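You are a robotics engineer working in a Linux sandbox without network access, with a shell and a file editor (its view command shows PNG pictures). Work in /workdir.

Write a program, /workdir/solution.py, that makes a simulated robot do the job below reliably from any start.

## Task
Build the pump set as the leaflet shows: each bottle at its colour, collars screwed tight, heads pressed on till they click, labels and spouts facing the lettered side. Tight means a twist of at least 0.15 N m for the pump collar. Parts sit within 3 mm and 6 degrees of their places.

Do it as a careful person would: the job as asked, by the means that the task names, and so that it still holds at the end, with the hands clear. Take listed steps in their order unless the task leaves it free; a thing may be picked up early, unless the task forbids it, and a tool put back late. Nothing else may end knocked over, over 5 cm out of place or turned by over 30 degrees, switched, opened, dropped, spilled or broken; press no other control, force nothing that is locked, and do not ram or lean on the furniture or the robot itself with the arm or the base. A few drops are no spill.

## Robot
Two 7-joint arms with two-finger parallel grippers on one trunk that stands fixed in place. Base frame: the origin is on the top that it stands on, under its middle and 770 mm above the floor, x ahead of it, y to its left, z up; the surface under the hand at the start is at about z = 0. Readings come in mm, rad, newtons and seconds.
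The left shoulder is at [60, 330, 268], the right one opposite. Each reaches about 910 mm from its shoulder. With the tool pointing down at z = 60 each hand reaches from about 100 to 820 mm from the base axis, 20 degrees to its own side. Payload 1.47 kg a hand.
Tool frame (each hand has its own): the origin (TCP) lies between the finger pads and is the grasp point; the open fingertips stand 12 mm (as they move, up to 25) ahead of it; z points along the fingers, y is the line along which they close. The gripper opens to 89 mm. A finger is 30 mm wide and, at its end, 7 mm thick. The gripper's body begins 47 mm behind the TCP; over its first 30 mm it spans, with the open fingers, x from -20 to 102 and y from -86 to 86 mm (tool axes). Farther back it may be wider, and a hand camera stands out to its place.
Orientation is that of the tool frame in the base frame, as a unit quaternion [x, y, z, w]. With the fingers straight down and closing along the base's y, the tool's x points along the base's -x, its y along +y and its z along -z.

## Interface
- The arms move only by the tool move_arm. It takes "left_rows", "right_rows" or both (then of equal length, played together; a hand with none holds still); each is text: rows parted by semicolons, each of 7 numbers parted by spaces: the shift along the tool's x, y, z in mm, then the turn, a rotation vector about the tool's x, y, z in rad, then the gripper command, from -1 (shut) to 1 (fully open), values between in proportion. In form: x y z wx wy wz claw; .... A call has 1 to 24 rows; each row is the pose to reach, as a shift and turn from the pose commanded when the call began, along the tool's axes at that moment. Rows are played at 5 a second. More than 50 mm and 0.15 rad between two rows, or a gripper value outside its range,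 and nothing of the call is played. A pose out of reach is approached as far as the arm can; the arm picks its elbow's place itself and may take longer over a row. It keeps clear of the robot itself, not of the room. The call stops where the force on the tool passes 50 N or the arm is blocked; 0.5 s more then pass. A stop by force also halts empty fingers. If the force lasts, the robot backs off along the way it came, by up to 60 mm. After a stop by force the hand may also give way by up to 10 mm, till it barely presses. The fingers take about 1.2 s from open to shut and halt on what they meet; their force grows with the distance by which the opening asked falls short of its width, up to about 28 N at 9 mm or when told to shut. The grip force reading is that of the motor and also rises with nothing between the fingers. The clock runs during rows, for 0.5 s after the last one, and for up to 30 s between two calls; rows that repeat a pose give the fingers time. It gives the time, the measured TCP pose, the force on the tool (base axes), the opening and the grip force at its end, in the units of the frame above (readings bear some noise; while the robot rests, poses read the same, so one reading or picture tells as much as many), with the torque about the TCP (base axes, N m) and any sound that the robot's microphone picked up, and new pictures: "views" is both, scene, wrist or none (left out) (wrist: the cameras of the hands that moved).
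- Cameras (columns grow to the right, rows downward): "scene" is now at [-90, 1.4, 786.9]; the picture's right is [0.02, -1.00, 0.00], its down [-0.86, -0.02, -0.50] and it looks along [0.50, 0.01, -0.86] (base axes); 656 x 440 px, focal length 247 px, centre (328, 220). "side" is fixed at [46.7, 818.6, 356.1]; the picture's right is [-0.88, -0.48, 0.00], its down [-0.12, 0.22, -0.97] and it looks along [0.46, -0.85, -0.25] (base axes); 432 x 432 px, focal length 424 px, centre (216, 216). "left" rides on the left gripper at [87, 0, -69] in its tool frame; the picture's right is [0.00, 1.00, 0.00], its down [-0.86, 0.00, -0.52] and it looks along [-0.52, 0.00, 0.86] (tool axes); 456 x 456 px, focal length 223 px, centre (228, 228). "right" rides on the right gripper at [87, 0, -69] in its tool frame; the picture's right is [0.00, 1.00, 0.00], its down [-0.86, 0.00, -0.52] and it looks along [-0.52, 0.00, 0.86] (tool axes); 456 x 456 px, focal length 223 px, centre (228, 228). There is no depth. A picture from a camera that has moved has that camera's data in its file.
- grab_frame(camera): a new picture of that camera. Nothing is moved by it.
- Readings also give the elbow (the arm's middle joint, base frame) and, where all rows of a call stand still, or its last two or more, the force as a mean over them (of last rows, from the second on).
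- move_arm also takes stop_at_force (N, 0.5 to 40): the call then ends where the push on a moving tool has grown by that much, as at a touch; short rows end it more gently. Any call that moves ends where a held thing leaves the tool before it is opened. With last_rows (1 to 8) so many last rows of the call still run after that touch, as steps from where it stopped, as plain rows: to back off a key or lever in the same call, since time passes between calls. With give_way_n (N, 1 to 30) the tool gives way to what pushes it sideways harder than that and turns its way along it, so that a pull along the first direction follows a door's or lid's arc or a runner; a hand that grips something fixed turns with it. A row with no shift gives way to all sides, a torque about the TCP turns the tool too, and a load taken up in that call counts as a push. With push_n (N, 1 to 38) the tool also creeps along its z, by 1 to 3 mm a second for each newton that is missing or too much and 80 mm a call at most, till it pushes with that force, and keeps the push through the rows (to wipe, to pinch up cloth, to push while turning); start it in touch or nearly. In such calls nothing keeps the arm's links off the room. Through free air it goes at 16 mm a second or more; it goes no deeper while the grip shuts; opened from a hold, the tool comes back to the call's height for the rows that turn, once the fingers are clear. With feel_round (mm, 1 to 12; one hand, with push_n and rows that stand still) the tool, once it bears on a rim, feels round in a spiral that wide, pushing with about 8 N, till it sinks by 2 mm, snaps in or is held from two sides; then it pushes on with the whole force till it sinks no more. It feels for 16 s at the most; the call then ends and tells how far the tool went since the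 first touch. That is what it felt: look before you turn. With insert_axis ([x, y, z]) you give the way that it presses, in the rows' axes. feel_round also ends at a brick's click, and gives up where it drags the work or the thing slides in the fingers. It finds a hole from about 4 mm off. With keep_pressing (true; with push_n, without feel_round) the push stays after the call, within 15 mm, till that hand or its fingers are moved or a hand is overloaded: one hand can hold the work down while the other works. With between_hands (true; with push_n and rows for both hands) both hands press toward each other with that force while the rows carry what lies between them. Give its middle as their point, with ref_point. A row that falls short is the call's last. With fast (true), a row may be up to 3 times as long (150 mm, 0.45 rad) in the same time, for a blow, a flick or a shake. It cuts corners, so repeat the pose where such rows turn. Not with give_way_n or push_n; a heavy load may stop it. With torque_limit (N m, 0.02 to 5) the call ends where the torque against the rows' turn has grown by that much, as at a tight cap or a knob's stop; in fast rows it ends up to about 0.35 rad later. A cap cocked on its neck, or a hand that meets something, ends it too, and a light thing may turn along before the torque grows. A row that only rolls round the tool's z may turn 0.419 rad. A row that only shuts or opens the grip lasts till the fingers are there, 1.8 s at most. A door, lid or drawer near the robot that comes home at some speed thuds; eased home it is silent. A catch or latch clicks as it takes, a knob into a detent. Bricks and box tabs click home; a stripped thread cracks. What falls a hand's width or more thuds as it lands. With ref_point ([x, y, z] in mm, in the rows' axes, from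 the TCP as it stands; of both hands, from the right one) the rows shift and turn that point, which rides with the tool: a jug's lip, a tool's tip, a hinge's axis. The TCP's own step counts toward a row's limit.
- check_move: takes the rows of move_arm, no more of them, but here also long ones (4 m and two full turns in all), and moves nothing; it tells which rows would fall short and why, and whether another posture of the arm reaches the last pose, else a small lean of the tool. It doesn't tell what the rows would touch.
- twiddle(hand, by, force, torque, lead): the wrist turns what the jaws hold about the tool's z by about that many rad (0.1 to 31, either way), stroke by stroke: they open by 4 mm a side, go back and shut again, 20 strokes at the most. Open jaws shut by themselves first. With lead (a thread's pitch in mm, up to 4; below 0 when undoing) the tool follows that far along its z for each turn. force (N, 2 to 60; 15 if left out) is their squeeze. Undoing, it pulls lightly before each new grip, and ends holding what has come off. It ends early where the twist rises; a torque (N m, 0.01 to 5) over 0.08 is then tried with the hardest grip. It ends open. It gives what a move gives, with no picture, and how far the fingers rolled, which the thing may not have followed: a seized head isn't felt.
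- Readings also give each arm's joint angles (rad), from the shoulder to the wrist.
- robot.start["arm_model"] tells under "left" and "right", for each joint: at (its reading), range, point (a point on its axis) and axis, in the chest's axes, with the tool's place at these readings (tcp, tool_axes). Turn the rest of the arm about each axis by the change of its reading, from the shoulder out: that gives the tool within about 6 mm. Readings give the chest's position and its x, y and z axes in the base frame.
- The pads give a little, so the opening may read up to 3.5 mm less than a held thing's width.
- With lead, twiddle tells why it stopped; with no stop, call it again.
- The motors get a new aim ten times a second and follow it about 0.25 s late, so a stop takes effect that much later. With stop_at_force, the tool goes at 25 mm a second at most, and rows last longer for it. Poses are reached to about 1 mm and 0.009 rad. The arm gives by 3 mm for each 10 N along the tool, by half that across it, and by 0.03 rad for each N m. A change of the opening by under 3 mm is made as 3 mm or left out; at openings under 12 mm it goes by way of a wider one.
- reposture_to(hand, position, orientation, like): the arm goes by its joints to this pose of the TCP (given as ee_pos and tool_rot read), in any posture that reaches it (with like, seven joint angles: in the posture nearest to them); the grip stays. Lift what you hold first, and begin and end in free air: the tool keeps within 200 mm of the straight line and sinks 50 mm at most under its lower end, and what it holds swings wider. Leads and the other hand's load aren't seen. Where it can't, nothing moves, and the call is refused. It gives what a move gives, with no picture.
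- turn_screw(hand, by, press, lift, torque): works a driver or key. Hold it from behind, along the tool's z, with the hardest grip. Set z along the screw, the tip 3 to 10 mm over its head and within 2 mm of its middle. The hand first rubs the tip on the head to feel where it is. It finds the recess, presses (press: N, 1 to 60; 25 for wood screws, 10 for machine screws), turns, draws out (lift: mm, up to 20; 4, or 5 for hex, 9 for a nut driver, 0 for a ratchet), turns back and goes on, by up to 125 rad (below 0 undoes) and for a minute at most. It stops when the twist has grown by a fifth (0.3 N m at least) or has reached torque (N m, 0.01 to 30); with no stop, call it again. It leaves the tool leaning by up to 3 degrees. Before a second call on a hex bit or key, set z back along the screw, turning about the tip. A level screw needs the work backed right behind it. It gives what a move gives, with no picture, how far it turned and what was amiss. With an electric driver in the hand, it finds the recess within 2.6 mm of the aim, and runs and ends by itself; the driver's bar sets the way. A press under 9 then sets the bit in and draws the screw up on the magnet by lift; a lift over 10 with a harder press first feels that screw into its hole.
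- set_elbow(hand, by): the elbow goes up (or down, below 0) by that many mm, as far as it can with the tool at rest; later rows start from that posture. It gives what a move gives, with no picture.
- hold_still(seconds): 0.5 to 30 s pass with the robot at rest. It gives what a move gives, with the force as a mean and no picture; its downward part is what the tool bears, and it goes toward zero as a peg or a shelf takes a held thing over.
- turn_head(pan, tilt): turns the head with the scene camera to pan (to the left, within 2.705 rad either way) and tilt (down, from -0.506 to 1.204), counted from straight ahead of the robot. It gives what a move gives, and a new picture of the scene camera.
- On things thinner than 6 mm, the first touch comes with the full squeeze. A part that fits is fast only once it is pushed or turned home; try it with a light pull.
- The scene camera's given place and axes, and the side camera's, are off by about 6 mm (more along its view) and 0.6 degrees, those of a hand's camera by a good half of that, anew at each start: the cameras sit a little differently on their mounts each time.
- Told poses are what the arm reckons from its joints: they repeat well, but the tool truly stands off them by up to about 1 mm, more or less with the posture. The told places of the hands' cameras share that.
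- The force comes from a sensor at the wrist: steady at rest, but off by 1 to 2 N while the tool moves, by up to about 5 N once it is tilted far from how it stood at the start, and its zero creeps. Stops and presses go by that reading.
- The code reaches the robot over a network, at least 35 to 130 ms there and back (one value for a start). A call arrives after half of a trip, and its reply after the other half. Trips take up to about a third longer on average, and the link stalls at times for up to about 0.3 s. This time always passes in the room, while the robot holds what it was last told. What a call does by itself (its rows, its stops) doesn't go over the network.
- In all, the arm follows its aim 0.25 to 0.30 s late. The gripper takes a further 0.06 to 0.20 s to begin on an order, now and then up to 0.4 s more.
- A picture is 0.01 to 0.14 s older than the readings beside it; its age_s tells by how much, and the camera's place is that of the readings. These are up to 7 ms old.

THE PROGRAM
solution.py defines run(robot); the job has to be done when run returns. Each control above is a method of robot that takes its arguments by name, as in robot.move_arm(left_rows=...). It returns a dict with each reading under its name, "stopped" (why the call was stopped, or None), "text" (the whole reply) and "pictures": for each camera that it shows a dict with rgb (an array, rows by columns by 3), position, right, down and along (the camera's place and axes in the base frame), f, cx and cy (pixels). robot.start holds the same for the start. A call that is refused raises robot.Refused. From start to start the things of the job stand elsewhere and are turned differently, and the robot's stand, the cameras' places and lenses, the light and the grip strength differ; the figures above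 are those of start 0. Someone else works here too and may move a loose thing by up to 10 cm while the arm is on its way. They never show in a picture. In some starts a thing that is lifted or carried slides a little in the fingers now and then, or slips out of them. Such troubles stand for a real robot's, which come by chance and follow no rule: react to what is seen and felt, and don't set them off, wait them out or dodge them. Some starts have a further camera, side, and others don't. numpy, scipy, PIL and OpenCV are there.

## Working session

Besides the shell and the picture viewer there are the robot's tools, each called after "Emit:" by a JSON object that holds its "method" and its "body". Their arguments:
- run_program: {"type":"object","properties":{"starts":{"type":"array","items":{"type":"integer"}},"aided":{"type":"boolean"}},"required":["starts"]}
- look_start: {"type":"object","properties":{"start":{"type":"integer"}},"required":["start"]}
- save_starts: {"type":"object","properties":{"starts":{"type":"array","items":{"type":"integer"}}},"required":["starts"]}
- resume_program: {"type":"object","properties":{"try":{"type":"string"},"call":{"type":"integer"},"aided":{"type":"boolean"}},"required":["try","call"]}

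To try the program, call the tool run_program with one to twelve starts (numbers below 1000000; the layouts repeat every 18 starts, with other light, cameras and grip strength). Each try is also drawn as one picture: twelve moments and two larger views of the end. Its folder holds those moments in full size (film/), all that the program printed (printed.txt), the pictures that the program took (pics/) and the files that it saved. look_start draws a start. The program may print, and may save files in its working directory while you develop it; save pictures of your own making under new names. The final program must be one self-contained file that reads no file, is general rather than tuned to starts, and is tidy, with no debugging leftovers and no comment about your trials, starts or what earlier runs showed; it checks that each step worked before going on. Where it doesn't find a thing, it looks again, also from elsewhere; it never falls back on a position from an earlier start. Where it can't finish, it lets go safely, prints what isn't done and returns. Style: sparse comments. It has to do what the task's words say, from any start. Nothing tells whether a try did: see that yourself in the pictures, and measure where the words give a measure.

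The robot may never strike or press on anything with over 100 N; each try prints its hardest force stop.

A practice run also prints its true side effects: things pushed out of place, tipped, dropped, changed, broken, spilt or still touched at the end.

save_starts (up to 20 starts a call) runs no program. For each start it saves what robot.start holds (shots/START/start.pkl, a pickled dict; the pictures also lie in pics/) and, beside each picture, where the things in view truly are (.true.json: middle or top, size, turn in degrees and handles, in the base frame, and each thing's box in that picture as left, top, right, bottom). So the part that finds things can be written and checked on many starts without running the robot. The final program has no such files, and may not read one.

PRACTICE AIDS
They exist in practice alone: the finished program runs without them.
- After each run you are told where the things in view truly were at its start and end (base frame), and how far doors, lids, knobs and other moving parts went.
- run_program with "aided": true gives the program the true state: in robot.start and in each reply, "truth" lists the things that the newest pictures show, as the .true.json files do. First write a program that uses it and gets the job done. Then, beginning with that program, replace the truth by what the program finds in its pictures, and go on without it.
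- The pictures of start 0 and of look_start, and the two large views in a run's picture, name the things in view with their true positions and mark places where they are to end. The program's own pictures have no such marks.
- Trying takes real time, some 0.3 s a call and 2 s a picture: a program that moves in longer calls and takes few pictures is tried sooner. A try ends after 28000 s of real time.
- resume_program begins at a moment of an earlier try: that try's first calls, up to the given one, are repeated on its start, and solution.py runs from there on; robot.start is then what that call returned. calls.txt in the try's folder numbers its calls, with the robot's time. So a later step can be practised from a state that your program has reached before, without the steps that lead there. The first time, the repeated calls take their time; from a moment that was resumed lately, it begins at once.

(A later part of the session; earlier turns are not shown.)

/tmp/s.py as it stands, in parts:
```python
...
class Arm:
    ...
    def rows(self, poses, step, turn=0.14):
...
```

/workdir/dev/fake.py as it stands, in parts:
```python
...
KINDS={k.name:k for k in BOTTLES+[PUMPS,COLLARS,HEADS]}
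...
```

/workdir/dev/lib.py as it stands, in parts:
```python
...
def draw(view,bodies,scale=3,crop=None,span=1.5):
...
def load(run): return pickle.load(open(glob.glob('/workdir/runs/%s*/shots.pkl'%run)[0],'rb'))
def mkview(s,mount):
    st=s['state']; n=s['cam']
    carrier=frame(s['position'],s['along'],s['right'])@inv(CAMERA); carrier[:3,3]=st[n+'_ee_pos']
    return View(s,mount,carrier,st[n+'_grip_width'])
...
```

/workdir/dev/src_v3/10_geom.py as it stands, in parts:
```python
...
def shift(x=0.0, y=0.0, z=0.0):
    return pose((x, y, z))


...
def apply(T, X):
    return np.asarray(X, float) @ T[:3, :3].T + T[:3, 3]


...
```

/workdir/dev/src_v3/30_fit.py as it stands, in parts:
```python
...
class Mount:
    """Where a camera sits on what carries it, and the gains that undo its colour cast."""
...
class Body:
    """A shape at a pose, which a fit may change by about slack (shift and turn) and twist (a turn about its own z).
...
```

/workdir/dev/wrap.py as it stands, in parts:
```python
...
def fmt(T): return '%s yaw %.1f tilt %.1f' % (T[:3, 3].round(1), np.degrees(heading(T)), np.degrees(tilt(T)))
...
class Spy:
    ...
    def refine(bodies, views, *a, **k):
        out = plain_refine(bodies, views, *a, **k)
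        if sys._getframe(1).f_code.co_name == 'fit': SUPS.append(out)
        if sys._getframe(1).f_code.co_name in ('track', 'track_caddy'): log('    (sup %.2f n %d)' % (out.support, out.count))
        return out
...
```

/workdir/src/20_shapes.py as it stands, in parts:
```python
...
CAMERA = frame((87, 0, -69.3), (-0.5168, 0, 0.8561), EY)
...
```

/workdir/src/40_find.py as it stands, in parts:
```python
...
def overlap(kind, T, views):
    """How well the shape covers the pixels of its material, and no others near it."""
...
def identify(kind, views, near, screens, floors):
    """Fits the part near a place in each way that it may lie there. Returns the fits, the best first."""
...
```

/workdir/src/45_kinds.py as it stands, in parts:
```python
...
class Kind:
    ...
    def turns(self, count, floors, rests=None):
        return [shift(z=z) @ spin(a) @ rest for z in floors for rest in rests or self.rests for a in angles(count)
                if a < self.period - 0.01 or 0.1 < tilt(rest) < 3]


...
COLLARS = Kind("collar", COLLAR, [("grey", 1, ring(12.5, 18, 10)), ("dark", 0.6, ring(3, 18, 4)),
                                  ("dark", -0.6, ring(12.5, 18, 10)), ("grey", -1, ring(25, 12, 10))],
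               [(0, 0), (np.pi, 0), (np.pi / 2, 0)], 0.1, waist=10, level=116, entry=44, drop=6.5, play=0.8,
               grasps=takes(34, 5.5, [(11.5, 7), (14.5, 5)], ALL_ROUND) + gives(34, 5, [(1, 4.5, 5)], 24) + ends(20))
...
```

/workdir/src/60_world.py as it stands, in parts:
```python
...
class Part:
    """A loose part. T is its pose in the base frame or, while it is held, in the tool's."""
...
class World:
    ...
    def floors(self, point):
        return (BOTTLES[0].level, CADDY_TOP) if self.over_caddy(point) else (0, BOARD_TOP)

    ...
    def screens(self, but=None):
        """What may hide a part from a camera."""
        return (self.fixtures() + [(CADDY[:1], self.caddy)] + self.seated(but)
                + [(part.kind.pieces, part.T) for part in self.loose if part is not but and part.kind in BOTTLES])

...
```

```bash
cd /workdir; for r in 92 103 95; do echo == $r; awk '/^  #/{n=$1} /^!!|^\*\*/{print n,$0}' runs/034_start$r/log.txt | cut -c1-150; done; grep -n "collar" runs/034_start92/log.txt | sed -n '1,200p' | grep -v "load\|on_seat" | cut -c1-170 | tail -60
```

```text
== 92
#74 ** injected drop of teal bottle [325. 162. 290.]
#78 !! Surprise ('the teal bottle slipped from the fingers',) reach<insert<install
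#297 ** injected caddy
#298 ** injected drop of collar [289. -80. 233.]
#301 !! Surprise ('the collar slipped from the fingers',) swing<travel<go<insert<install
#414 !! Surprise ('no collar is within reach',) fetch<install
#451 !! Surprise ("the collar isn't where it was seen",) examine<fetch<install
#500 !! Surprise ("the collar isn't where it was seen",) examine<fetch<install
#552 !! Surprise ("the collar isn't where it was seen",) examine<fetch<install
#588 !! Surprise ("the collar isn't where it was seen",) examine<fetch<install
#626 !! Surprise ("the collar isn't where it was seen",) examine<fetch<install
#681 !! Surprise ("the collar isn't where it was seen",) examine<fetch<install
#718 !! Surprise ("the collar isn't where it was seen",) examine<fetch<install
#756 !! Surprise ("the collar isn't where it was seen",) examine<fetch<install
#794 !! Surprise ("the collar isn't where it was seen",) examine<fetch<install
#843 !! Surprise ("the collar isn't where it was seen",) examine<fetch<install
#883 !! Surprise ("the collar isn't where it was seen",) examine<fetch<install
#932 !! Surprise ("the collar isn't where it was seen",) examine<fetch<install
#982 !! Surprise ("the collar isn't where it was seen",) examine<fetch<install
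== 103
#84 ** injected label
#131 !! Setback ("the purple bottle's label faces another way",) check_labels
#218 ** injected drop of pump [191. 180. 326.]
#222 !! Surprise ('the pump slipped from the fingers',) reach<insert<install
#262 !! Surprise ("the pump isn't where it was seen",) examine<fetch<install
#299 !! Surprise ("the pump isn't where it was seen",) examine<fetch<install
#336 !! Surprise ("the pump isn't where it was seen",) examine<fetch<install
#389 !! Surprise ("the collar wasn't taken",) take<pick<fetch<install
#553 !! Surprise ("the collar isn't where it was seen",) examine<fetch<install
#611 !! Setback ('the collar lies awkwardly',) install
#636 ** injected drop of collar [366. -38. 364.]
#639 !! Surprise ('the collar slipped from the fingers',) swing<swing<swing<swing<travel<go<insert<install
#816 !! Setback ('the head lies awkwardly',) install
#842 ** injected askew [np.float64(0.5)]
== 95
#98 ** injected label
#109 ** injected drop of orange bottle [405.  38. 290.]
#113 !! Surprise ('the orange bottle slipped from the fingers',) reach<insert<install
#233 !! Setback ("the orange bottle didn't go in",) insert<install
#316 ** injected drop of collar [ 390. -162.  229.]
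#319 !! Surprise ('the collar slipped from the fingers',) swing<travel<go<insert<install
69:     collar [289.  -90.6   6.8] yaw 6.6 tilt 23.0 False
70:     collar [ 295.2 -243.3    7. ] yaw -0.2 tilt 0.0 True
71:     collar [ 285.8 -309.3    3.1] yaw -8.0 tilt 15.8 False
157:     collar [289.1 -91.4   6.5] yaw 3.9 tilt 26.0 False
158:     collar [ 295.  -243.4    7.4] yaw 3.3 tilt 0.0 True
159:     collar [ 285.4 -309.7    3. ] yaw 3.8 tilt 17.6 False
373:== call 230 t 382 cpu 48 install ['collar', 0]
374: examined collar [ 295.  -243.4    7.4] yaw 3.3 tilt 0.0
375: plan collar ('left', np.float64(1.7), 'to put it in its place', 'lean 0', array([ 1.18,  0.53, -0.  ,  1.32,  0.  ,  1.3 , -0.33]))
383: track collar [ 295.1 -243.8   17.4] err [-0.9  0.2 -0.6] yaw 3.3/-123.0 tilt 0.0/0.0
387: track collar [ 295.7 -242.4   17.6] err [-0.3  1.6 -0.4] yaw 3.3/-123.0 tilt 0.0/0.0
442:== call 272 t 462 cpu 50 install ['collar', 1]
459: examined collar [289.5 -91.1   6.5] yaw -3.8 tilt 23.9
460: plan collar ('right', np.float64(0.6), 'to put it in its place', 'lean 24', array([ 0.98, -0.09,  0.01,  2.11, -0.2 ,  1.49, -0.06]))
465: track collar [289.5 -87.9  15.7] err [-0.5  0.1 -0.3] yaw -3.4/45.0 tilt 23.9/23.0
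469: track collar [289.7 -87.2  15.5] err [-0.3  0.8 -0.5] yaw -2.1/45.0 tilt 23.1/23.0
476:** injected drop of collar [289. -80. 233.]
478:!! Surprise ('the collar slipped from the fingers',) swing<travel<go<insert<install
526:     collar [ 285.8 -309.     3.5] yaw -4.5 tilt 16.5 False
527:     collar [483.4 247.7  13.8] yaw -79.5 tilt 84.8 False
545: examined collar [ 286.2 -309.1    5.7] yaw 5.0 tilt 22.2
546: plan collar ('right', np.float64(2.5), 'to put it in its place', 'lean 9', array([ 0.14, -0.73, -0.  ,  2.62, -0.08,  1.4 , -1.14]))
551: track collar [ 286.1 -312.8   15. ] err [-0.9  0.2 -1. ] yaw 5.2/-144.0 tilt 22.2/22.0
555: track collar [ 286.4 -312.6   15. ] err [-0.6  0.4 -1. ] yaw 5.3/-144.0 tilt 22.3/22.0
614:== call 400 t 684 cpu 76 install ['collar', 2]
629: examined collar [464.3 242.1   1. ] yaw 101.5 tilt 88.5
630: plan collar None
631:!! Surprise ('no collar is within reach',) fetch<install
673:     collar [ 159.1 -525.    14.9] yaw -176.8 tilt 102.2 False
677:!! Surprise ("the collar isn't where it was seen",) examine<fetch<install
720:     collar [390.6 -84.8  24.9] yaw -176.8 tilt 92.5 False
735:!! Surprise ("the collar isn't where it was seen",) examine<fetch<install
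779:     collar [484.5 249.   10.2] yaw -78.5 tilt 79.8 False
796:!! Surprise ("the collar isn't where it was seen",) examine<fetch<install
837:     collar [ 399.4 -516.2    7. ] yaw -0.6 tilt 11.6 False
841:!! Surprise ("the collar isn't where it was seen",) examine<fetch<install
884:     collar [631.1 273.8  22.8] yaw -169.3 tilt 107.3 False
888:!! Surprise ("the collar isn't where it was seen",) examine<fetch<install
931:     collar [485.4 266.8  24.1] yaw 44.3 tilt 84.6 False
952:!! Surprise ("the collar isn't where it was seen",) examine<fetch<install
994:     collar [ 251.8 -507.9    9.2] yaw 1.1 tilt 18.3 False
998:!! Surprise ("the collar isn't where it was seen",) examine<fetch<install
1041:     collar [ 295.1 -505.8    9.4] yaw -0.2 tilt 16.3 False
1045:!! Surprise ("the collar isn't where it was seen",) examine<fetch<install
1088:     collar [ 166.4 -508.4   27.4] yaw 138.0 tilt 90.5 False
1092:!! Surprise ("the collar isn't where it was seen",) examine<fetch<install
1135:     collar [ 527.2 -134.6   18.6] yaw 96.7 tilt 93.8 False
1150:!! Surprise ("the collar isn't where it was seen",) examine<fetch<install
1195:     collar [ 154.  -528.8   11.1] yaw 177.3 tilt 74.5 False
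1199:!! Surprise ("the collar isn't where it was seen",) examine<fetch<install
1242:     collar [390.7 -88.4  16. ] yaw -159.4 tilt 88.3 False
1257:!! Surprise ("the collar isn't where it was seen",) examine<fetch<install
1301:     collar [ 196.7 -279.6   21.4] yaw 177.8 tilt 83.4 False
1315:!! Surprise ("the collar isn't where it was seen",) examine<fetch<install
```

View /workdir/runs/034_start92/film.png

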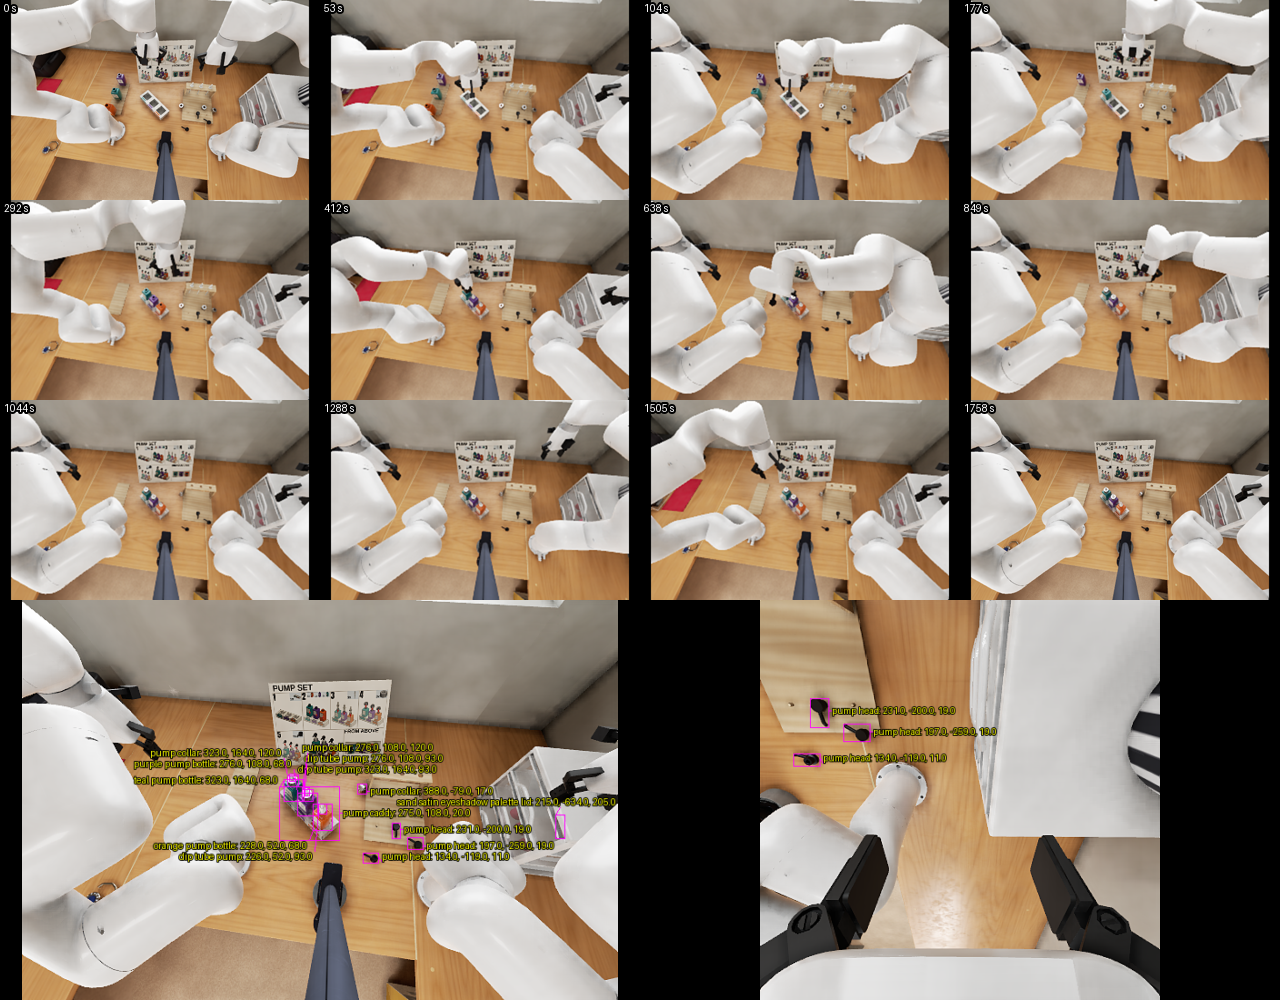

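```bash
cd /workdir; cat src/40_find.py; sed -n 720,736p runs/034_start92/log.txt | cut -c1-150
```

```text
# ---------------------------------------------------------------- finding things

def ramp(x, zero, one):
    return np.clip((x - zero) / (one - zero), 0, 1)


def balance(views):
    """Sets a camera's gains so that the table has the colour of wood."""
    spots = np.array([(x, y, 0) for x in range(120, 520, 10) for y in range(-480, 500, 10)], float)
    seen = []
    for view in views:
        uv = view.pixels(spots)
        seen.append(view.sample(view.rgb, uv)[view.clear(uv) & (np.linalg.norm(spots - view.eye, axis=1) < 520)])
    seen = np.vstack(seen) + 8
    views[0].mount.gains = np.float32((1.27, 1, 0.68) / np.median(seen / seen[:, 1:2], axis=0))


@functools.lru_cache(24)
def tints(view):
    """Layers from 0 to 1 that tell how much each pixel looks like each material."""
    rgb = cv2.GaussianBlur(view.rgb * view.mount.gains, (0, 0), 0.7)
    rgb *= 150 / np.median(rgb.mean(2)[view.hidden == 0])
    r, g, b = cv2.split(np.log(rgb + 12))
    light = (r + g + b) / 3 - np.log(162)
    layers = {"teal": ramp(g - r, 0.08, 0.25), "purple": ramp(b - g, 0.1, 0.3) * ramp(r - g, 0, 0.1),
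              "orange": ramp(r - g, 0.4, 0.55) * ramp(b - g, 0.1, -0.1), "dark": ramp(light, -0.1, -1.1),
              "hole": ramp(rgb.max(2), 70, 30), "board": ramp(r - g, 0.34, 0.08) * ramp(g - b, 0.02, 0.12)}
    plain = (1 - layers["teal"]) * (1 - layers["purple"])
    grey = plain * ramp(r - b, 0.5, 0.1)
    black = plain * ramp(rgb[..., 0] - 0.6 * rgb[..., 2], 80, 35)
    return dict(layers, grey=grey, white=grey * ramp(light, -0.3, 0.2), black=black)


@functools.lru_cache(24)
def steepness(view):
    """A weight for each pixel: high where it looks straight down."""
    uv = np.dstack(np.meshgrid(*map(np.arange, view.size)))
    return (ramp(-unit(view.rays(uv))[..., 2], 0.35, 1) ** 1.5 * (view.hidden == 0)).astype(np.float32)


def sweep(views, probes, turns, low, high, cell, screens=()):
    """Scores the shape, turned each way, at each place of a level grid. Returns the scores and the places.

    A probe is a material, a weight and the shape's points that should (or, below 0, should not) show it.
    """
    size = np.round((np.array(high) - low) / cell).astype(int) + 1
    edge = int(max(np.linalg.norm(points, axis=1).max() for _, _, points in probes) / cell + 60 / cell) + 1
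    whole = tuple(int(n) for n in size[::-1] + 2 * edge)
    corners = np.float32([(0, 0), (0, 1), (1, 0), (1, 1)]) * 50

    def warp(image, H):
        return cv2.warpPerspective(image, H, whole, flags=cv2.INTER_LINEAR | cv2.WARP_INVERSE_MAP)

    @functools.lru_cache(None)
    def sights(z):
        found = []
        for view in views:
            X = np.column_stack([low + (corners[:, ::-1] - edge) * cell, np.full(4, z)])
            c = apply(inv(view.T), X)
            c = np.column_stack([view.f * c[:, :2] + c[:, 2:] * view.centre, c[:, 2]])
            H = np.column_stack([(c[2] - c[0]) / 50, (c[1] - c[0]) / 50, c[0]])
            weight = steepness(view) * np.float32((400 / max(view.eye[2] - z, 100)) ** 1.5)
            tall = [(Piece(np.maximum(apply(T, piece.points), (-1e4, -1e4, z)), facing=EZ)) for pieces, T in screens
                    for piece in pieces if apply(T, piece.points)[:, 2].max() > z + 10]
            weight = weight * (1 - view.silhouette(tall, np.eye(4)))
            found.append((H, warp(weight, H)))
        return found

    @functools.lru_cache(None)
    def level(tint, z, unseen):
        total = sum(weight * warp(tints(view)[tint], H) for view, (H, weight) in zip(views, sights(z)))
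        return (total + 0.1 * unseen) / (sum(weight for _, weight in sights(z)) + 0.1)

    scores = np.zeros((len(turns), *size), np.float32)
    for score, T in zip(scores, turns):
        for tint, weight, points in probes:
            cells = np.round(apply(T, points) / (cell, cell, 4)).astype(int) + (edge, edge, 0)
            score += weight / len(points) * sum(
                level(tint, 4 * max(k, 0), 0.6 * (weight < 0))[i:i + size[0], j:j + size[1]] for i, j, k in cells)
    return scores, low + cell * np.dstack(np.meshgrid(*map(np.arange, size), indexing="ij"))


def peaks(scores, places, turns, count, apart):
    """The best poses, each some way from the others."""
    best, found = scores.max(0), []
    for _ in range(count):
        i, j = np.unravel_index(best.argmax(), best.shape)
        found.append((float(best[i, j]), shift(*places[i, j]) @ turns[scores[:, i, j].argmax()]))
        best = np.where(np.linalg.norm(places - places[i, j], axis=2) < apart, -9, best)
    return found


def border(x, y, z, step):
    xs, ys = (np.linspace(*span, int(abs(span[1] - span[0]) / step) + 2) for span in (x, y))
    return np.vstack([pad(xs, y, z), pad(x, ys[1:-1], z)])


FLOOR = np.array([20, -620]), np.array([760, 640])
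CADDY_PROBES = [("white", 1, np.vstack([pad(np.linspace(-108, 108, 11), [33], 40), pad((-107, -37, 37, 107), (-32, -10, 10), 40)])),
                ("white", -0.7, border((-128, 128), (-53, 53), 40, 30))]
CADDY_PROBES += [(colour, 0.4, pad(PITCH * (k - 1) + np.array([-12, 0, 12]), (-35, -31), 40)) for k, colour in enumerate(COLOURS)]
RACK_PROBES = [("board", 1, border((-96, 96), (-116, 30), 8, 25)),
               ("board", -1, np.vstack([pad((-116, 116), np.linspace(-136, 30, 8), 4), pad(np.linspace(-93, 93, 9), [-136], 4)])),
               ("board", 0.5, pad((-90, -31, 31, 90), (72, 90, 108), SHELF_TOP)),
               ("white", 0.5, pad((-PUMP_PITCH, 0, PUMP_PITCH), [SHELF_Y], 120))]
LEAFLET_PROBES = [("grey", 1, np.vstack([pad(np.linspace(-195, 195, 12), [-97 + 0.46 * z], z) for z in (16, 48, 100)])),
                  ("grey", -1, np.vstack([pad(np.linspace(-195, 195, 12), [-115], 0), pad((-235, 235), (-95, -70, -45), 0)]))]


def spot(views, probes, yaws, cell):
    """The best score and pose of a large thing that stands on the table."""
    turns = [spin(yaw) for yaw in yaws]
    return peaks(*sweep(views, probes, turns, *FLOOR, cell), turns, 1, 0)[0]


def calibrate(near, far, caddy):
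    """Finds how a hand's camera sits on it, from the caddy seen from several sides."""
    body = Body(CADDY, caddy, (20, 20, 0.7, 0.001, 0.001, 0.1))
    body.refine(near, (10, 8, 6, 4, 2), near[0].mount)
    return body.refine(near + far, (3, 2, 0, 0), near[0].mount)


def hidden_share(screens, eye, centre):
    return 1 - in_sight(screens, eye, centre + box((-10, 0, 10), (-10, 0, 10), (0, 8))).mean()


def best_views(views, centre, size, screens=()):
    """The nearest views that show all of a thing from above."""
    corners = centre + box(*[(-size, size)] * 3)
    fit = [view for view in views if view.clear(view.pixels(centre)) and view.inside(view.pixels(corners)).all()
           and unit(view.eye - centre)[2] > 0.5 and hidden_share(screens, view.eye, centre) < 0.5]
    return sorted(fit, key=lambda view: norm(view.eye - centre))[:5]


def overlap(kind, T, views):
    """How well the shape covers the pixels of its material, and no others near it."""
    shares = []
    for view in views:
        seen, tint = view.hidden == 0, tints(view)[kind.tint]
        inner = view.silhouette(kind.pieces, T) * seen
        outer = cv2.dilate(inner, np.ones((1 + 2 * int(0.2 * kind.length * view.scale(T[:3, 3])),) * 2, np.uint8)) * seen
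        shares.append((tint * inner).sum() / (inner.sum() + (tint * (outer - inner)).sum() + 1))
    return float(np.mean(shares))


def identify(kind, views, near, screens, floors):
    """Fits the part near a place in each way that it may lie there. Returns the fits, the best first."""
    def ranked(poses, spans):
        fits = [Body(kind.pieces, T, (6, 6, 4, 0.25, 0.25, 0.3), kind.middle, screens=screens).refine(views, spans)
                for T in poses]
        for fit in fits:
            fit.merit = fit.support + overlap(kind, fit.T, views)
        return sorted(fits, key=lambda fit: -fit.merit)

    def reversed_poses(poses):
        return [T @ shift(z=2 * kind.waist) @ spin(np.pi, EY) for T in poses if abs(T[2, 2]) < 0.6]

    poses, within = [], 24 if kind.length > 100 else 14
    for rest in kind.rests:
        turns = kind.turns(36, floors, [rest])
        scores, places = sweep(views, kind.probes, turns, near[:2] - within, near[:2] + within, 2, screens)
        scores, places = scores.reshape(len(turns), -1), places.reshape(-1, 2)
        guesses = [(scores[k].max(), shift(*places[scores[k].argmax()]) @ turns[k]) for k in np.argsort(-scores.max(1))[:48]]
        guesses = [T for _, T in sorted(guesses, key=lambda guess: -guess[0] - overlap(kind, guess[1], views))]
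        poses += guesses[:2] + [T for T in guesses[2:] if kind.apart(T, guesses[0]) > 2][:1]
    poses = [fit.T for fit in ranked(poses, (6, 4, 4, 3, 0))[:4]]
    fits, random = ranked(poses + reversed_poses(poses[:2]), (5, 3, 2, 2, 1, 0)), np.random.default_rng(0)
    for _ in range(3):
        if 0.25 < fits[0].support < 0.65:
            T = fits[0].T
            centre = apply(T, kind.middle)
            moves = kind.length * (random.normal(0, 0.04, (5, 3)) + np.outer((-0.28, -0.14, 0, 0.14, 0.28), T[:3, 2]))
            poses = [pose(centre + move * (1, 1, 0), random.normal(0, 0.15) * EZ) @ pose(-centre) @ T for move in moves]
            poses += reversed_poses([T])
            fits = sorted(fits + ranked(poses, (8, 6, 4, 3, 2, 1, 0)), key=lambda fit: -fit.merit)
    return fits


def face_label(colour, T, views, screens):
    """Turns a bottle's pose till its -y is the labelled face. Also tells how clear the case is."""
    spots = box(np.linspace(-15, 15, 7), [-23], np.linspace(47, 83, 9))
    sides, shares = [T @ spin(a) for a in angles(4)], []
    for side in sides:
        total, weights = 0.05, 0.1
        for view in views:
            X = apply(side, spots)
            seen = view.clear(view.pixels(X)) & in_sight(screens, view.eye, X)
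            weight = seen * ramp(np.dot(unit(X.mean(0) - view.eye), side[:3, 1]), 0.25, 0.55)
            total += (weight * (1 - view.sample(tints(view)[colour], view.pixels(X)))).mean()
            weights += weight.mean()
        shares.append(total / weights)
    return sides[np.argmax(shares)], float(np.diff(sorted(shares))[-1])
     collar [390.6 -84.8  24.9] yaw -176.8 tilt 92.5 False
     head [ 244.5 -199.     6. ] yaw -90.0 tilt 0.0 True
     head [ 189.3 -270.     5.4] yaw 149.9 tilt 0.0 True
     head [ 116.7 -126.6    6.8] yaw 133.4 tilt 76.0 False
  #490 [848.9] r repo swing<travel<go<peek<circle<examin p[390.1, -74.9, 226.2] w88.8 F[-1, 0, -1]  stops so far: 1
  #491 [850.0] r move peek<circle<examine<fetch<install p[390.3, -74.7, 161.8] w88.8 F[-1, 0, 0]  stops so far: 1
  #492 shot 115 right peek<circle<examine<fetch<install
  #493 [851.3] r move travel<go<peek<circle<examine<fetc p[389.6, -74.6, 226.6] w88.8 F[-1, 0, -1]  stops so far: 1
  #494 [853.5] r repo swing<travel<go<peek<circle<examin p[389.9, -74.3, 226.3] w88.8 F[-1, 0, 0]  stops so far: 1
  #495 [854.5] r move peek<circle<examine<fetch<install p[390.6, -74.4, 161.8] w88.8 F[-1, 0, 0]  stops so far: 1
  #496 shot 116 right peek<circle<examine<fetch<install
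  #497 [855.8] r move travel<go<peek<circle<examine<fetc p[390.4, -74.6, 226.0] w88.8 F[-1, 0, -1]  stops so far: 1
  #498 [858.5] r repo swing<travel<go<peek<circle<examin p[390.1, -74.7, 226.6] w88.8 F[-1, 0, 0]  stops so far: 1
  #499 [859.8] r move peek<circle<examine<fetch<install p[389.9, -74.7, 111.9] w88.8 F[0, 0, 0]  stops so far: 1
  #500 shot 117 right peek<circle<examine<fetch<install
!! Surprise ("the collar isn't where it was seen",) examine<fetch<install
  #501 [863.6] r move travel<park<go<peek<survey p[389.0, -74.4, 226.4] w88.8 F[-1, 0, -1]  stops so far: 1
```

```bash
cd /workdir; cat src/30_fit.py
```

```text
# ---------------------------------------------------------------- fitting shapes to pictures

class Mount:
    """Where a camera sits on what carries it, and the gains that undo its colour cast."""

    def __init__(self, told):
        self.told, self.T = told, told.copy()
        self.gains = np.ones(3, np.float32)


class View:
    def __init__(self, picture, mount, carrier, width=None):
        self.rgb = picture["rgb"].astype(np.float32)
        red, _, blue = cv2.split(self.rgb)
        self.layers = np.dstack([self.rgb, 255 * (red - blue) / (red + blue + 30)])
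        self.f, self.centre = picture["f"], np.array([picture["cx"], picture["cy"]]) - 0.5
        self.size = np.array(self.rgb.shape[1::-1])
        self.mount, self.carrier, self.width = mount, carrier, width
        self.hidden = np.zeros(self.rgb.shape[:2], np.uint8)
        if width is not None:
            self.cover(finger_pads(width) + finger_backs(width) + PALM, carrier, 3)

    @property
    def T(self):
        return self.carrier @ self.mount.T

    @property
    def eye(self):
        return self.T[:3, 3]

    def pixels(self, X):
        c = apply(inv(self.T), X)
        return self.centre + self.f * c[..., :2] / np.maximum(c[..., 2:], 1.0)

    def rays(self, uv):
        n = (np.asarray(uv, float) - self.centre) / self.f
        return np.concatenate([n, np.ones_like(n[..., :1])], -1) @ self.T[:3, :3].T

    def on_level(self, uv, z):
        rays = self.rays(uv)
        return self.eye + rays * (z - self.eye[2]) / np.minimum(rays[..., 2:], -0.05)

    def scale(self, X):
        """Pixels to the mm at X."""
        return self.f / max(apply(inv(self.T), X)[2], 1.0)

    def inside(self, uv, edge=2):
        return ((uv >= edge) & (uv <= self.size - 1 - edge)).all(-1)

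    def sample(self, image, uv, smooth=cv2.INTER_LINEAR):
        grid = np.asarray(uv, np.float32).reshape(-1, 1, 2)
        parts = [cv2.remap(image, grid[i:i + 30000], None, smooth, borderMode=cv2.BORDER_REPLICATE)
                 for i in range(0, len(grid), 30000)]
        return np.concatenate(parts).reshape(uv.shape[:-1] + image.shape[2:])

    def clear(self, uv):
        return self.inside(uv) & (self.sample(self.hidden, uv, cv2.INTER_NEAREST) == 0)

    def silhouette(self, pieces, T, grow=0):
        mask = np.zeros_like(self.hidden)
        for piece in pieces:
            X = apply(T, piece.points)
            if apply(inv(self.T), X)[:, 2].max() > 5:
                hull = cv2.convexHull(np.clip(self.pixels(X), -2e4, 2e4).astype(np.float32))
                cv2.fillConvexPoly(mask, np.round(hull * 16).astype(np.int32), 1, shift=4)
        return cv2.dilate(mask, disc(grow)) if grow else mask

    def cover(self, pieces, T, grow):
        self.hidden |= self.silhouette(pieces, T, grow)


def disc(r):
    return cv2.getStructuringElement(cv2.MORPH_ELLIPSE, (2 * r + 1, 2 * r + 1))


def in_sight(screens, eye, X):
    """Which points are not hidden from the eye."""
    seen = np.ones(len(X), bool)
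    centre = X.mean(0)
    spread = np.linalg.norm(X - centre, axis=1).max()
    for pieces, T in screens:
        back = inv(T)
        start, ray = apply(back, eye), back[:3, :3] @ (centre - eye)
        for piece in pieces:
            along = np.clip(np.dot(piece.middle - start, ray) / np.dot(ray, ray), 0, 1)
            if piece.facing is None and norm(start + along * ray - piece.middle) < piece.radius + spread + 1:
                seen &= piece.entry(start, (X - eye) @ T[:3, :3], 1.0) > 0.985
    return seen


def find_edges(view, at, normal, tone, span):
    """For each outline point: how far along its normal the picture's edge lies, and how strong that is."""
    wide = max(3, int(1.2 * span))
    s = np.arange(-2 * span - wide - 1, 2 * span + wide + 1.1) / 2
    line = at[:, None] + s[None, :, None] * normal[:, None]
    side = normal[:, None, ::-1] * (1, -1)
    profile = sum(view.sample(view.layers, line + k * side, cv2.INTER_CUBIC) for k in (-1, 0, 1)) / 3
    n = len(s) - 2 * wide
    slope = sum(profile[:, wide + k:][:, :n] - profile[:, wide - k:][:, :n] for k in range(1, wide + 1)) / wide
    s = s[wide:-wide]
    strength = np.where(tone.any(1)[:, None], (slope * tone[:, None]).sum(2), np.linalg.norm(slope, axis=2) / 1.5)
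    peak = (strength[:, 1:-1] >= strength[:, :-2]) & (strength[:, 1:-1] > strength[:, 2:])
    merit = np.where(peak, np.minimum(strength[:, 1:-1], 40 * span) * np.exp(-0.5 * (s[1:-1] / span) ** 2), 0)
    k, row = merit.argmax(1) + 1, np.arange(len(at))
    a, b, c = strength[row, k - 1], strength[row, k], strength[row, k + 1]
    offset = s[k] + 0.25 * np.clip((c - a) / np.maximum(2 * b - a - c, 1e-6), -1, 1)
    return offset, np.where(merit.max(1) > 0, b, 0)


class Body:
    """A shape at a pose, which a fit may change by about slack (shift and turn) and twist (a turn about its own z).

    The pose of a held body is in the tool's frame. support is the share of its outline that lies on edges.
    """

    def __init__(self, pieces, T, slack, pivot=(0, 0, 0), held=False, screens=(), twist=0.0):
        self.pieces, self.T, self.guess, self.pivot = pieces, T.copy(), T.copy(), np.array(pivot, float)
        axis = np.append(np.zeros(3), twist * T[:3, 2])
        self.spread = np.diag(np.maximum(slack, 1e-5) ** 2) + np.outer(axis, axis)
        self.held, self.screens = held, screens
        self.support, self.count, self.merit = 0.0, 0, 0.0

    def seen_from(self, view):
        return view.carrier @ self.T if self.held else self.T

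    def outline(self, view, spacing=2.5):
        """The visible edge points, with their outward normals in the picture and their tones."""
        T = self.seen_from(view)
        eye = apply(inv(T), view.eye)
        found = [(np.zeros((0, 3)), np.zeros((0, 2)), np.zeros((0, 4)))]
        for piece in self.pieces:
            if piece.facing is not None and np.dot(unit(eye - piece.middle), piece.facing) < 0.2:
                continue
            X = apply(T, piece.points)
            if apply(inv(view.T), X)[:, 2].min() < 15:
                continue
            uv = view.pixels(X)
            order = cv2.convexHull(uv.astype(np.float32), returnPoints=False)[:, 0]
            step = uv[np.roll(order, -1)] - uv[order]
            length = np.linalg.norm(step, axis=1)
            ends = np.cumsum(length)
            along = np.arange(spacing / 2, ends[-1], spacing)
            if len(along) < 3:
                continue
            i = np.searchsorted(ends, along)
            part = (1 - (ends[i] - along) / length[i])[:, None]
            P = piece.points[order[i]] * (1 - part) + piece.points[np.roll(order, -1)[i]] * part
            normal = unit(step[i])[:, ::-1] * (1, -1)
            at = view.pixels(apply(T, P))
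            keep = view.inside(at) if self.held else view.clear(at)
            if not keep.any():
                continue
            P, normal, at = P[keep], normal[keep], at[keep]
            keep = np.ones(len(P), bool)
            beside = view.rays(at + 1.5 * normal) @ T[:3, :3]
            for other in self.pieces:
                if other is piece or other.facing is not None:
                    continue
                if piece.facing is None:
                    keep &= np.isinf(other.entry(eye, beside))
                else:
                    keep &= other.entry(eye, P - eye) > 1 - 1.5 / norm(eye)
            tone = np.zeros(4) if piece.tone is None else piece.tone
            found.append((P[keep], normal[keep], np.tile(tone, (keep.sum(), 1))))
        P, normal, tone = (np.concatenate(column) for column in zip(*found))
        keep = in_sight(self.screens, apply(self.T, eye), apply(self.T, P)) if len(P) else slice(0)
        return P[keep], normal[keep], tone[keep]

    def match(self, view, within):
        """Pairs the outline's points with edges of the picture that lie within so many mm."""
        P, normal, tone = self.outline(view)
        if not len(P):
            return []
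        X = apply(self.seen_from(view), P)
        at, span = view.pixels(X), np.clip(round(2 * within * view.scale(X.mean(0))) / 2, 1.5, 14)
        offset, strength = find_edges(view, at, normal, tone, span)
        return [(view, P, normal, at + normal * offset[:, None], np.clip((strength - 6) / 20, 0, 1), span)]

    def refine(self, views, spans=(3, 2, 1, 0), mount=None):
        """Moves the body, and the camera's mount if given, till the outline lies on the pictures' edges.

        spans tells, round by round, within how many mm the edges are sought.
        """
        loose = np.array((2, 2, 3, 0.006, 0.006, 0.006) if mount else [1e-7] * 6)
        stiffness = block_diag(np.linalg.inv(self.spread), np.diag(loose ** -2))
        for within in spans:
            matches = [match for view in views for match in self.match(view, within)]
            for _ in range(4):
                centre, moved = apply(self.T, self.pivot), inv(mount.told) @ mount.T if mount else np.eye(4)
                drift = np.concatenate([centre - apply(self.guess, self.pivot), rotvec(self.T @ inv(self.guess)),
                                        moved[:3, 3], rotvec(moved)])
                H, g, hits, self.count = stiffness.copy(), stiffness @ drift, 0, 0
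                for view, P, normal, edge, weight, span in matches:
                    T = self.seen_from(view)
                    X = apply(T, P)
                    c = apply(inv(view.T), X)
                    miss = ((view.pixels(X) - edge) * normal).sum(1)
                    pull = view.f / c[:, 2:] * np.column_stack([normal, -(normal * c[:, :2]).sum(1) / c[:, 2]])
                    own = pull @ (self.T @ inv(T) @ view.T)[:3, :3].T
                    J = np.hstack([own, np.cross((P - self.pivot) @ self.T[:3, :3].T, own), -pull, -np.cross(c, pull)])
                    w = weight / (1 + (miss / (0.5 * span - 0.3)) ** 2) ** 2
                    H += J.T @ (J * w[:, None])
                    g += J.T @ (w * miss)
                    hits += ((weight > 0.2) & (np.abs(miss) < 0.9)).sum()
                    self.count += len(P)
                step = -np.linalg.solve(H, g)
                self.T = pose(centre + step[:3], step[3:6]) @ pose(-centre) @ self.T
                self.support = hits / max(self.count, 1)
                if mount:
                    mount.T = mount.T @ pose(step[6:9], step[9:])
        return self
```

```bash
cd /workdir/dev; export OMP_NUM_THREADS=1 OPENBLAS_NUM_THREADS=1; cat > ex.py <<'E'
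# ex.py RUN kind x,y,z shots : redo an examine offline
from fake import *
import re
def world(run,call):
    S=pickle.load(open('../runs/%s/snaps.pkl'%run,'rb')); s=S[max(k for k in S if k<=call)]; w=World()
    if s['caddy'] is None: s=S[min(k for k in S if k>0)]
    w.caddy,w.rack,w.leaflet,w.fence=s['caddy'],s['rack'],s['leaflet'],s['fence']
    w.loose=[Part(KINDS[n],T,[],u) for n,T,u in s['parts']]; w.stacks=[[KINDS[n] for n in x] for x in s['stacks']]; w.tight=s['tight']
    M={}
    for n,a in s['arms'].items(): M[n]=Mount(CAMERA); M[n].T,M[n].gains=a['mount'],a['gains']
    return w,M
if __name__=='__main__':
  run,kind=sys.argv[1],KINDS[sys.argv[2]]; S=pickle.load(open('../runs/%s/shots.pkl'%run,'rb')); rows=[]
  for arg in sys.argv[3:]:
    at,ids=arg.split(':'); at=np.array(at.split(','),float); ids=list(map(int,ids.split(',')))
    w,M=world(run,S[ids[0]]['call']); views=[mkview(S[i],M[S[i]['cam']]) for i in ids]
    fits=identify(kind,views,at,w.screens(),w.floors(at))
    for f in fits[:3]: print('sup %.2f n %d merit %.2f'%(f.support,f.count,f.merit),apply(f.T,kind.middle).round(1),fmt(f.T))
    print([(t['centre'],t['yaw'],t['tilt']) for t in S[ids[0]]['truth'] if sys.argv[2] in t['name']])
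    rows+=[draw(v,[fits[0]],3,130) for v in views]
  cv2.imwrite('/tmp/ex.png',np.vstack([np.hstack(rows[i:i+3]+[rows[0]*0]*(3-len(rows[i:i+3]))) for i in range(0,len(rows),3)])[...,::-1])
E
grep -n "shot.*examine" ../runs/034_start92/log.txt | sed -n '5,40p' | awk '{print $2,$4}' | tr '\n' ' '; sed -n 614,630p ../runs/034_start92/log.txt | grep shot; sed -n 1242,1257p ../runs/034_start92/log.txt | grep shot
```

```text
#350 79 #354 80 #358 81 #406 90 #410 91 #414 92 #492 115 #496 116 #500 117 #544 129 #548 130 #552 131 #669 165 #675 166 #681 167 #835 212 #839 213 #843 214 #924 237 #928 238 #932 239 #974 251 #978 252 #982 253   #406 shot 90 left peek<circle<examine<fetch<install
  #410 shot 91 left peek<circle<examine<fetch<install
  #414 shot 92 left peek<circle<examine<fetch<install
  #924 shot 237 right peek<circle<examine<fetch<install
  #928 shot 238 right peek<circle<examine<fetch<install
  #932 shot 239 right peek<circle<examine<fetch<install
```

```bash
cd /workdir/dev; export OMP_NUM_THREADS=1 OPENBLAS_NUM_THREADS=1; python3 ex.py 034_start92 collar 390,-75,24:115,116,117 388,-79,16:237,238,239 474,245,16:90,91,92
```

```text
sup 0.42 n 282 merit 0.97 [387.  -82.4  13. ] [386.6 -86.1   3.7] yaw -1.5 tilt 22.0
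sup 0.38 n 279 merit 0.93 [387.  -81.7  13. ] [383.9 -85.2   4.1] yaw -17.8 tilt 28.0
sup 0.38 n 275 merit 0.93 [386.8 -82.   12.9] [383.8 -85.6   4. ] yaw 0.9 tilt 28.2
[([388.0, -79.0, 17.0], 142.0, 90), ([323.0, 164.0, 120.0], -90.0, 0), ([276.0, 108.0, 120.0], -83.0, 0)]
sup 0.38 n 213 merit 0.91 [386.6 -82.7  13.7] [379.7 -76.6   9.7] yaw 46.0 tilt 66.4
sup 0.36 n 213 merit 0.89 [386.5 -82.4  14.1] [379.7 -76.3  10.1] yaw 45.9 tilt 66.3
sup 0.36 n 235 merit 0.89 [386.5 -82.2  12.7] [393.1 -88.7  16.5] yaw -136.1 tilt 112.0
[([388.0, -79.0, 17.0], 142.0, 90), ([323.0, 164.0, 120.0], -90.0, 0), ([276.0, 108.0, 120.0], -83.0, 0)]
sup 0.52 n 79 merit 1.05 [474.2 247.1  11.1] [464.5 245.2  12. ] yaw 101.3 tilt 94.9
sup 0.51 n 79 merit 1.04 [474.2 247.   10.6] [464.4 245.1  11.4] yaw 101.0 tilt 94.7
sup 0.52 n 71 merit 1.04 [478.8 248.3  14. ] [488.7 249.5  13.5] yaw -83.2 tilt 87.2
[([388.0, -79.0, 17.0], 142.0, 90), ([323.0, 164.0, 120.0], -90.0, 0), ([276.0, 108.0, 120.0], -83.0, 0)]
```

View /tmp/ex.png

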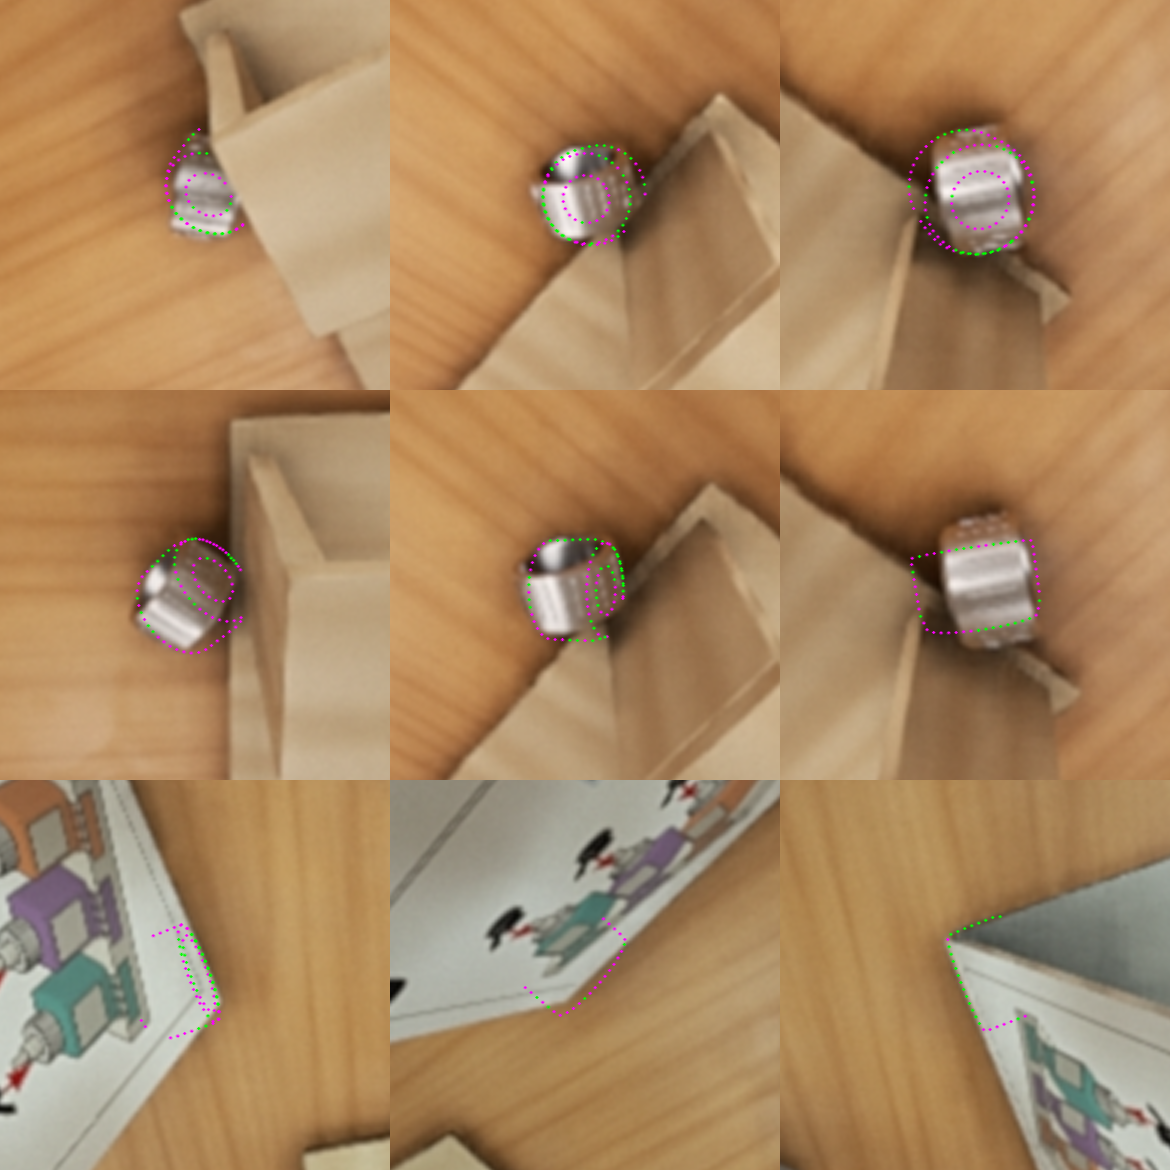

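```bash
cd /workdir/dev; export OMP_NUM_THREADS=1 OPENBLAS_NUM_THREADS=1; cat > ex2.py <<'E'
from ex import *
run='034_start92'; S=pickle.load(open('../runs/%s/shots.pkl'%run,'rb')); kind=COLLARS; rows=[]
for ids in ((115,116,117),(237,238,239)):
    w,M=world(run,S[ids[0]]['call']); views=[mkview(S[i],M[S[i]['cam']]) for i in ids]
    t=time.time(); fits=[]
    for T in kind.turns(12,[4]):
        f=Body(kind.pieces,shift(386.6,-82.5)@T,(6,6,4,.25,.25,.3),kind.middle,screens=w.screens()).refine(views,(8,6,4,3,2,1,0)); f.merit=f.support+overlap(kind,f.T,views); fits.append(f)
    fits.sort(key=lambda f:-f.merit); print(time.time()-t)
    for f in fits[:6]: print('sup %.2f n %d merit %.2f'%(f.support,f.count,f.merit),apply(f.T,kind.middle).round(1),f.T[:3,2].round(2))
    rows+=[draw(v,[fits[0]],3,130) for v in views]
cv2.imwrite('/tmp/ex.png',np.vstack([np.hstack(rows[i:i+3]) for i in range(0,len(rows),3)])[...,::-1])
E
python3 ex2.py
```

```text
0.798938512802124
sup 0.76 n 161 merit 1.39 [389.  -78.8  16.1] [ 0.59  0.81 -0.02]
sup 0.76 n 161 merit 1.39 [389.  -78.8  16. ] [ 0.59  0.8  -0.01]
sup 0.67 n 171 merit 1.31 [387.9 -79.   15.4] [-0.62 -0.78  0.04]
sup 0.64 n 171 merit 1.27 [388.2 -79.7  15.3] [-0.65 -0.76  0.03]
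sup 0.41 n 203 merit 0.99 [386.2 -82.   16.7] [-0.97 -0.23  0.  ]
sup 0.46 n 182 merit 0.95 [387.7 -83.7  19.4] [-0.74  0.67 -0.11]
0.8809688091278076
sup 0.68 n 195 merit 1.28 [388.1 -78.4  16.9] [-0.63 -0.78  0.04]
sup 0.49 n 180 merit 1.07 [387.5 -79.8  17.1] [ 0.74  0.66 -0.15]
sup 0.51 n 188 merit 1.07 [391.5 -79.7  20. ] [ 0.59  0.8  -0.01]
sup 0.40 n 197 merit 0.94 [390.7 -81.3  20.7] [-0.66 -0.75  0.07]
sup 0.37 n 327 merit 0.88 [386.2 -82.2  12.6] [0.15 0.19 0.97]
sup 0.38 n 278 merit 0.87 [387.9 -83.   19.4] [ 0.82 -0.55  0.15]
```

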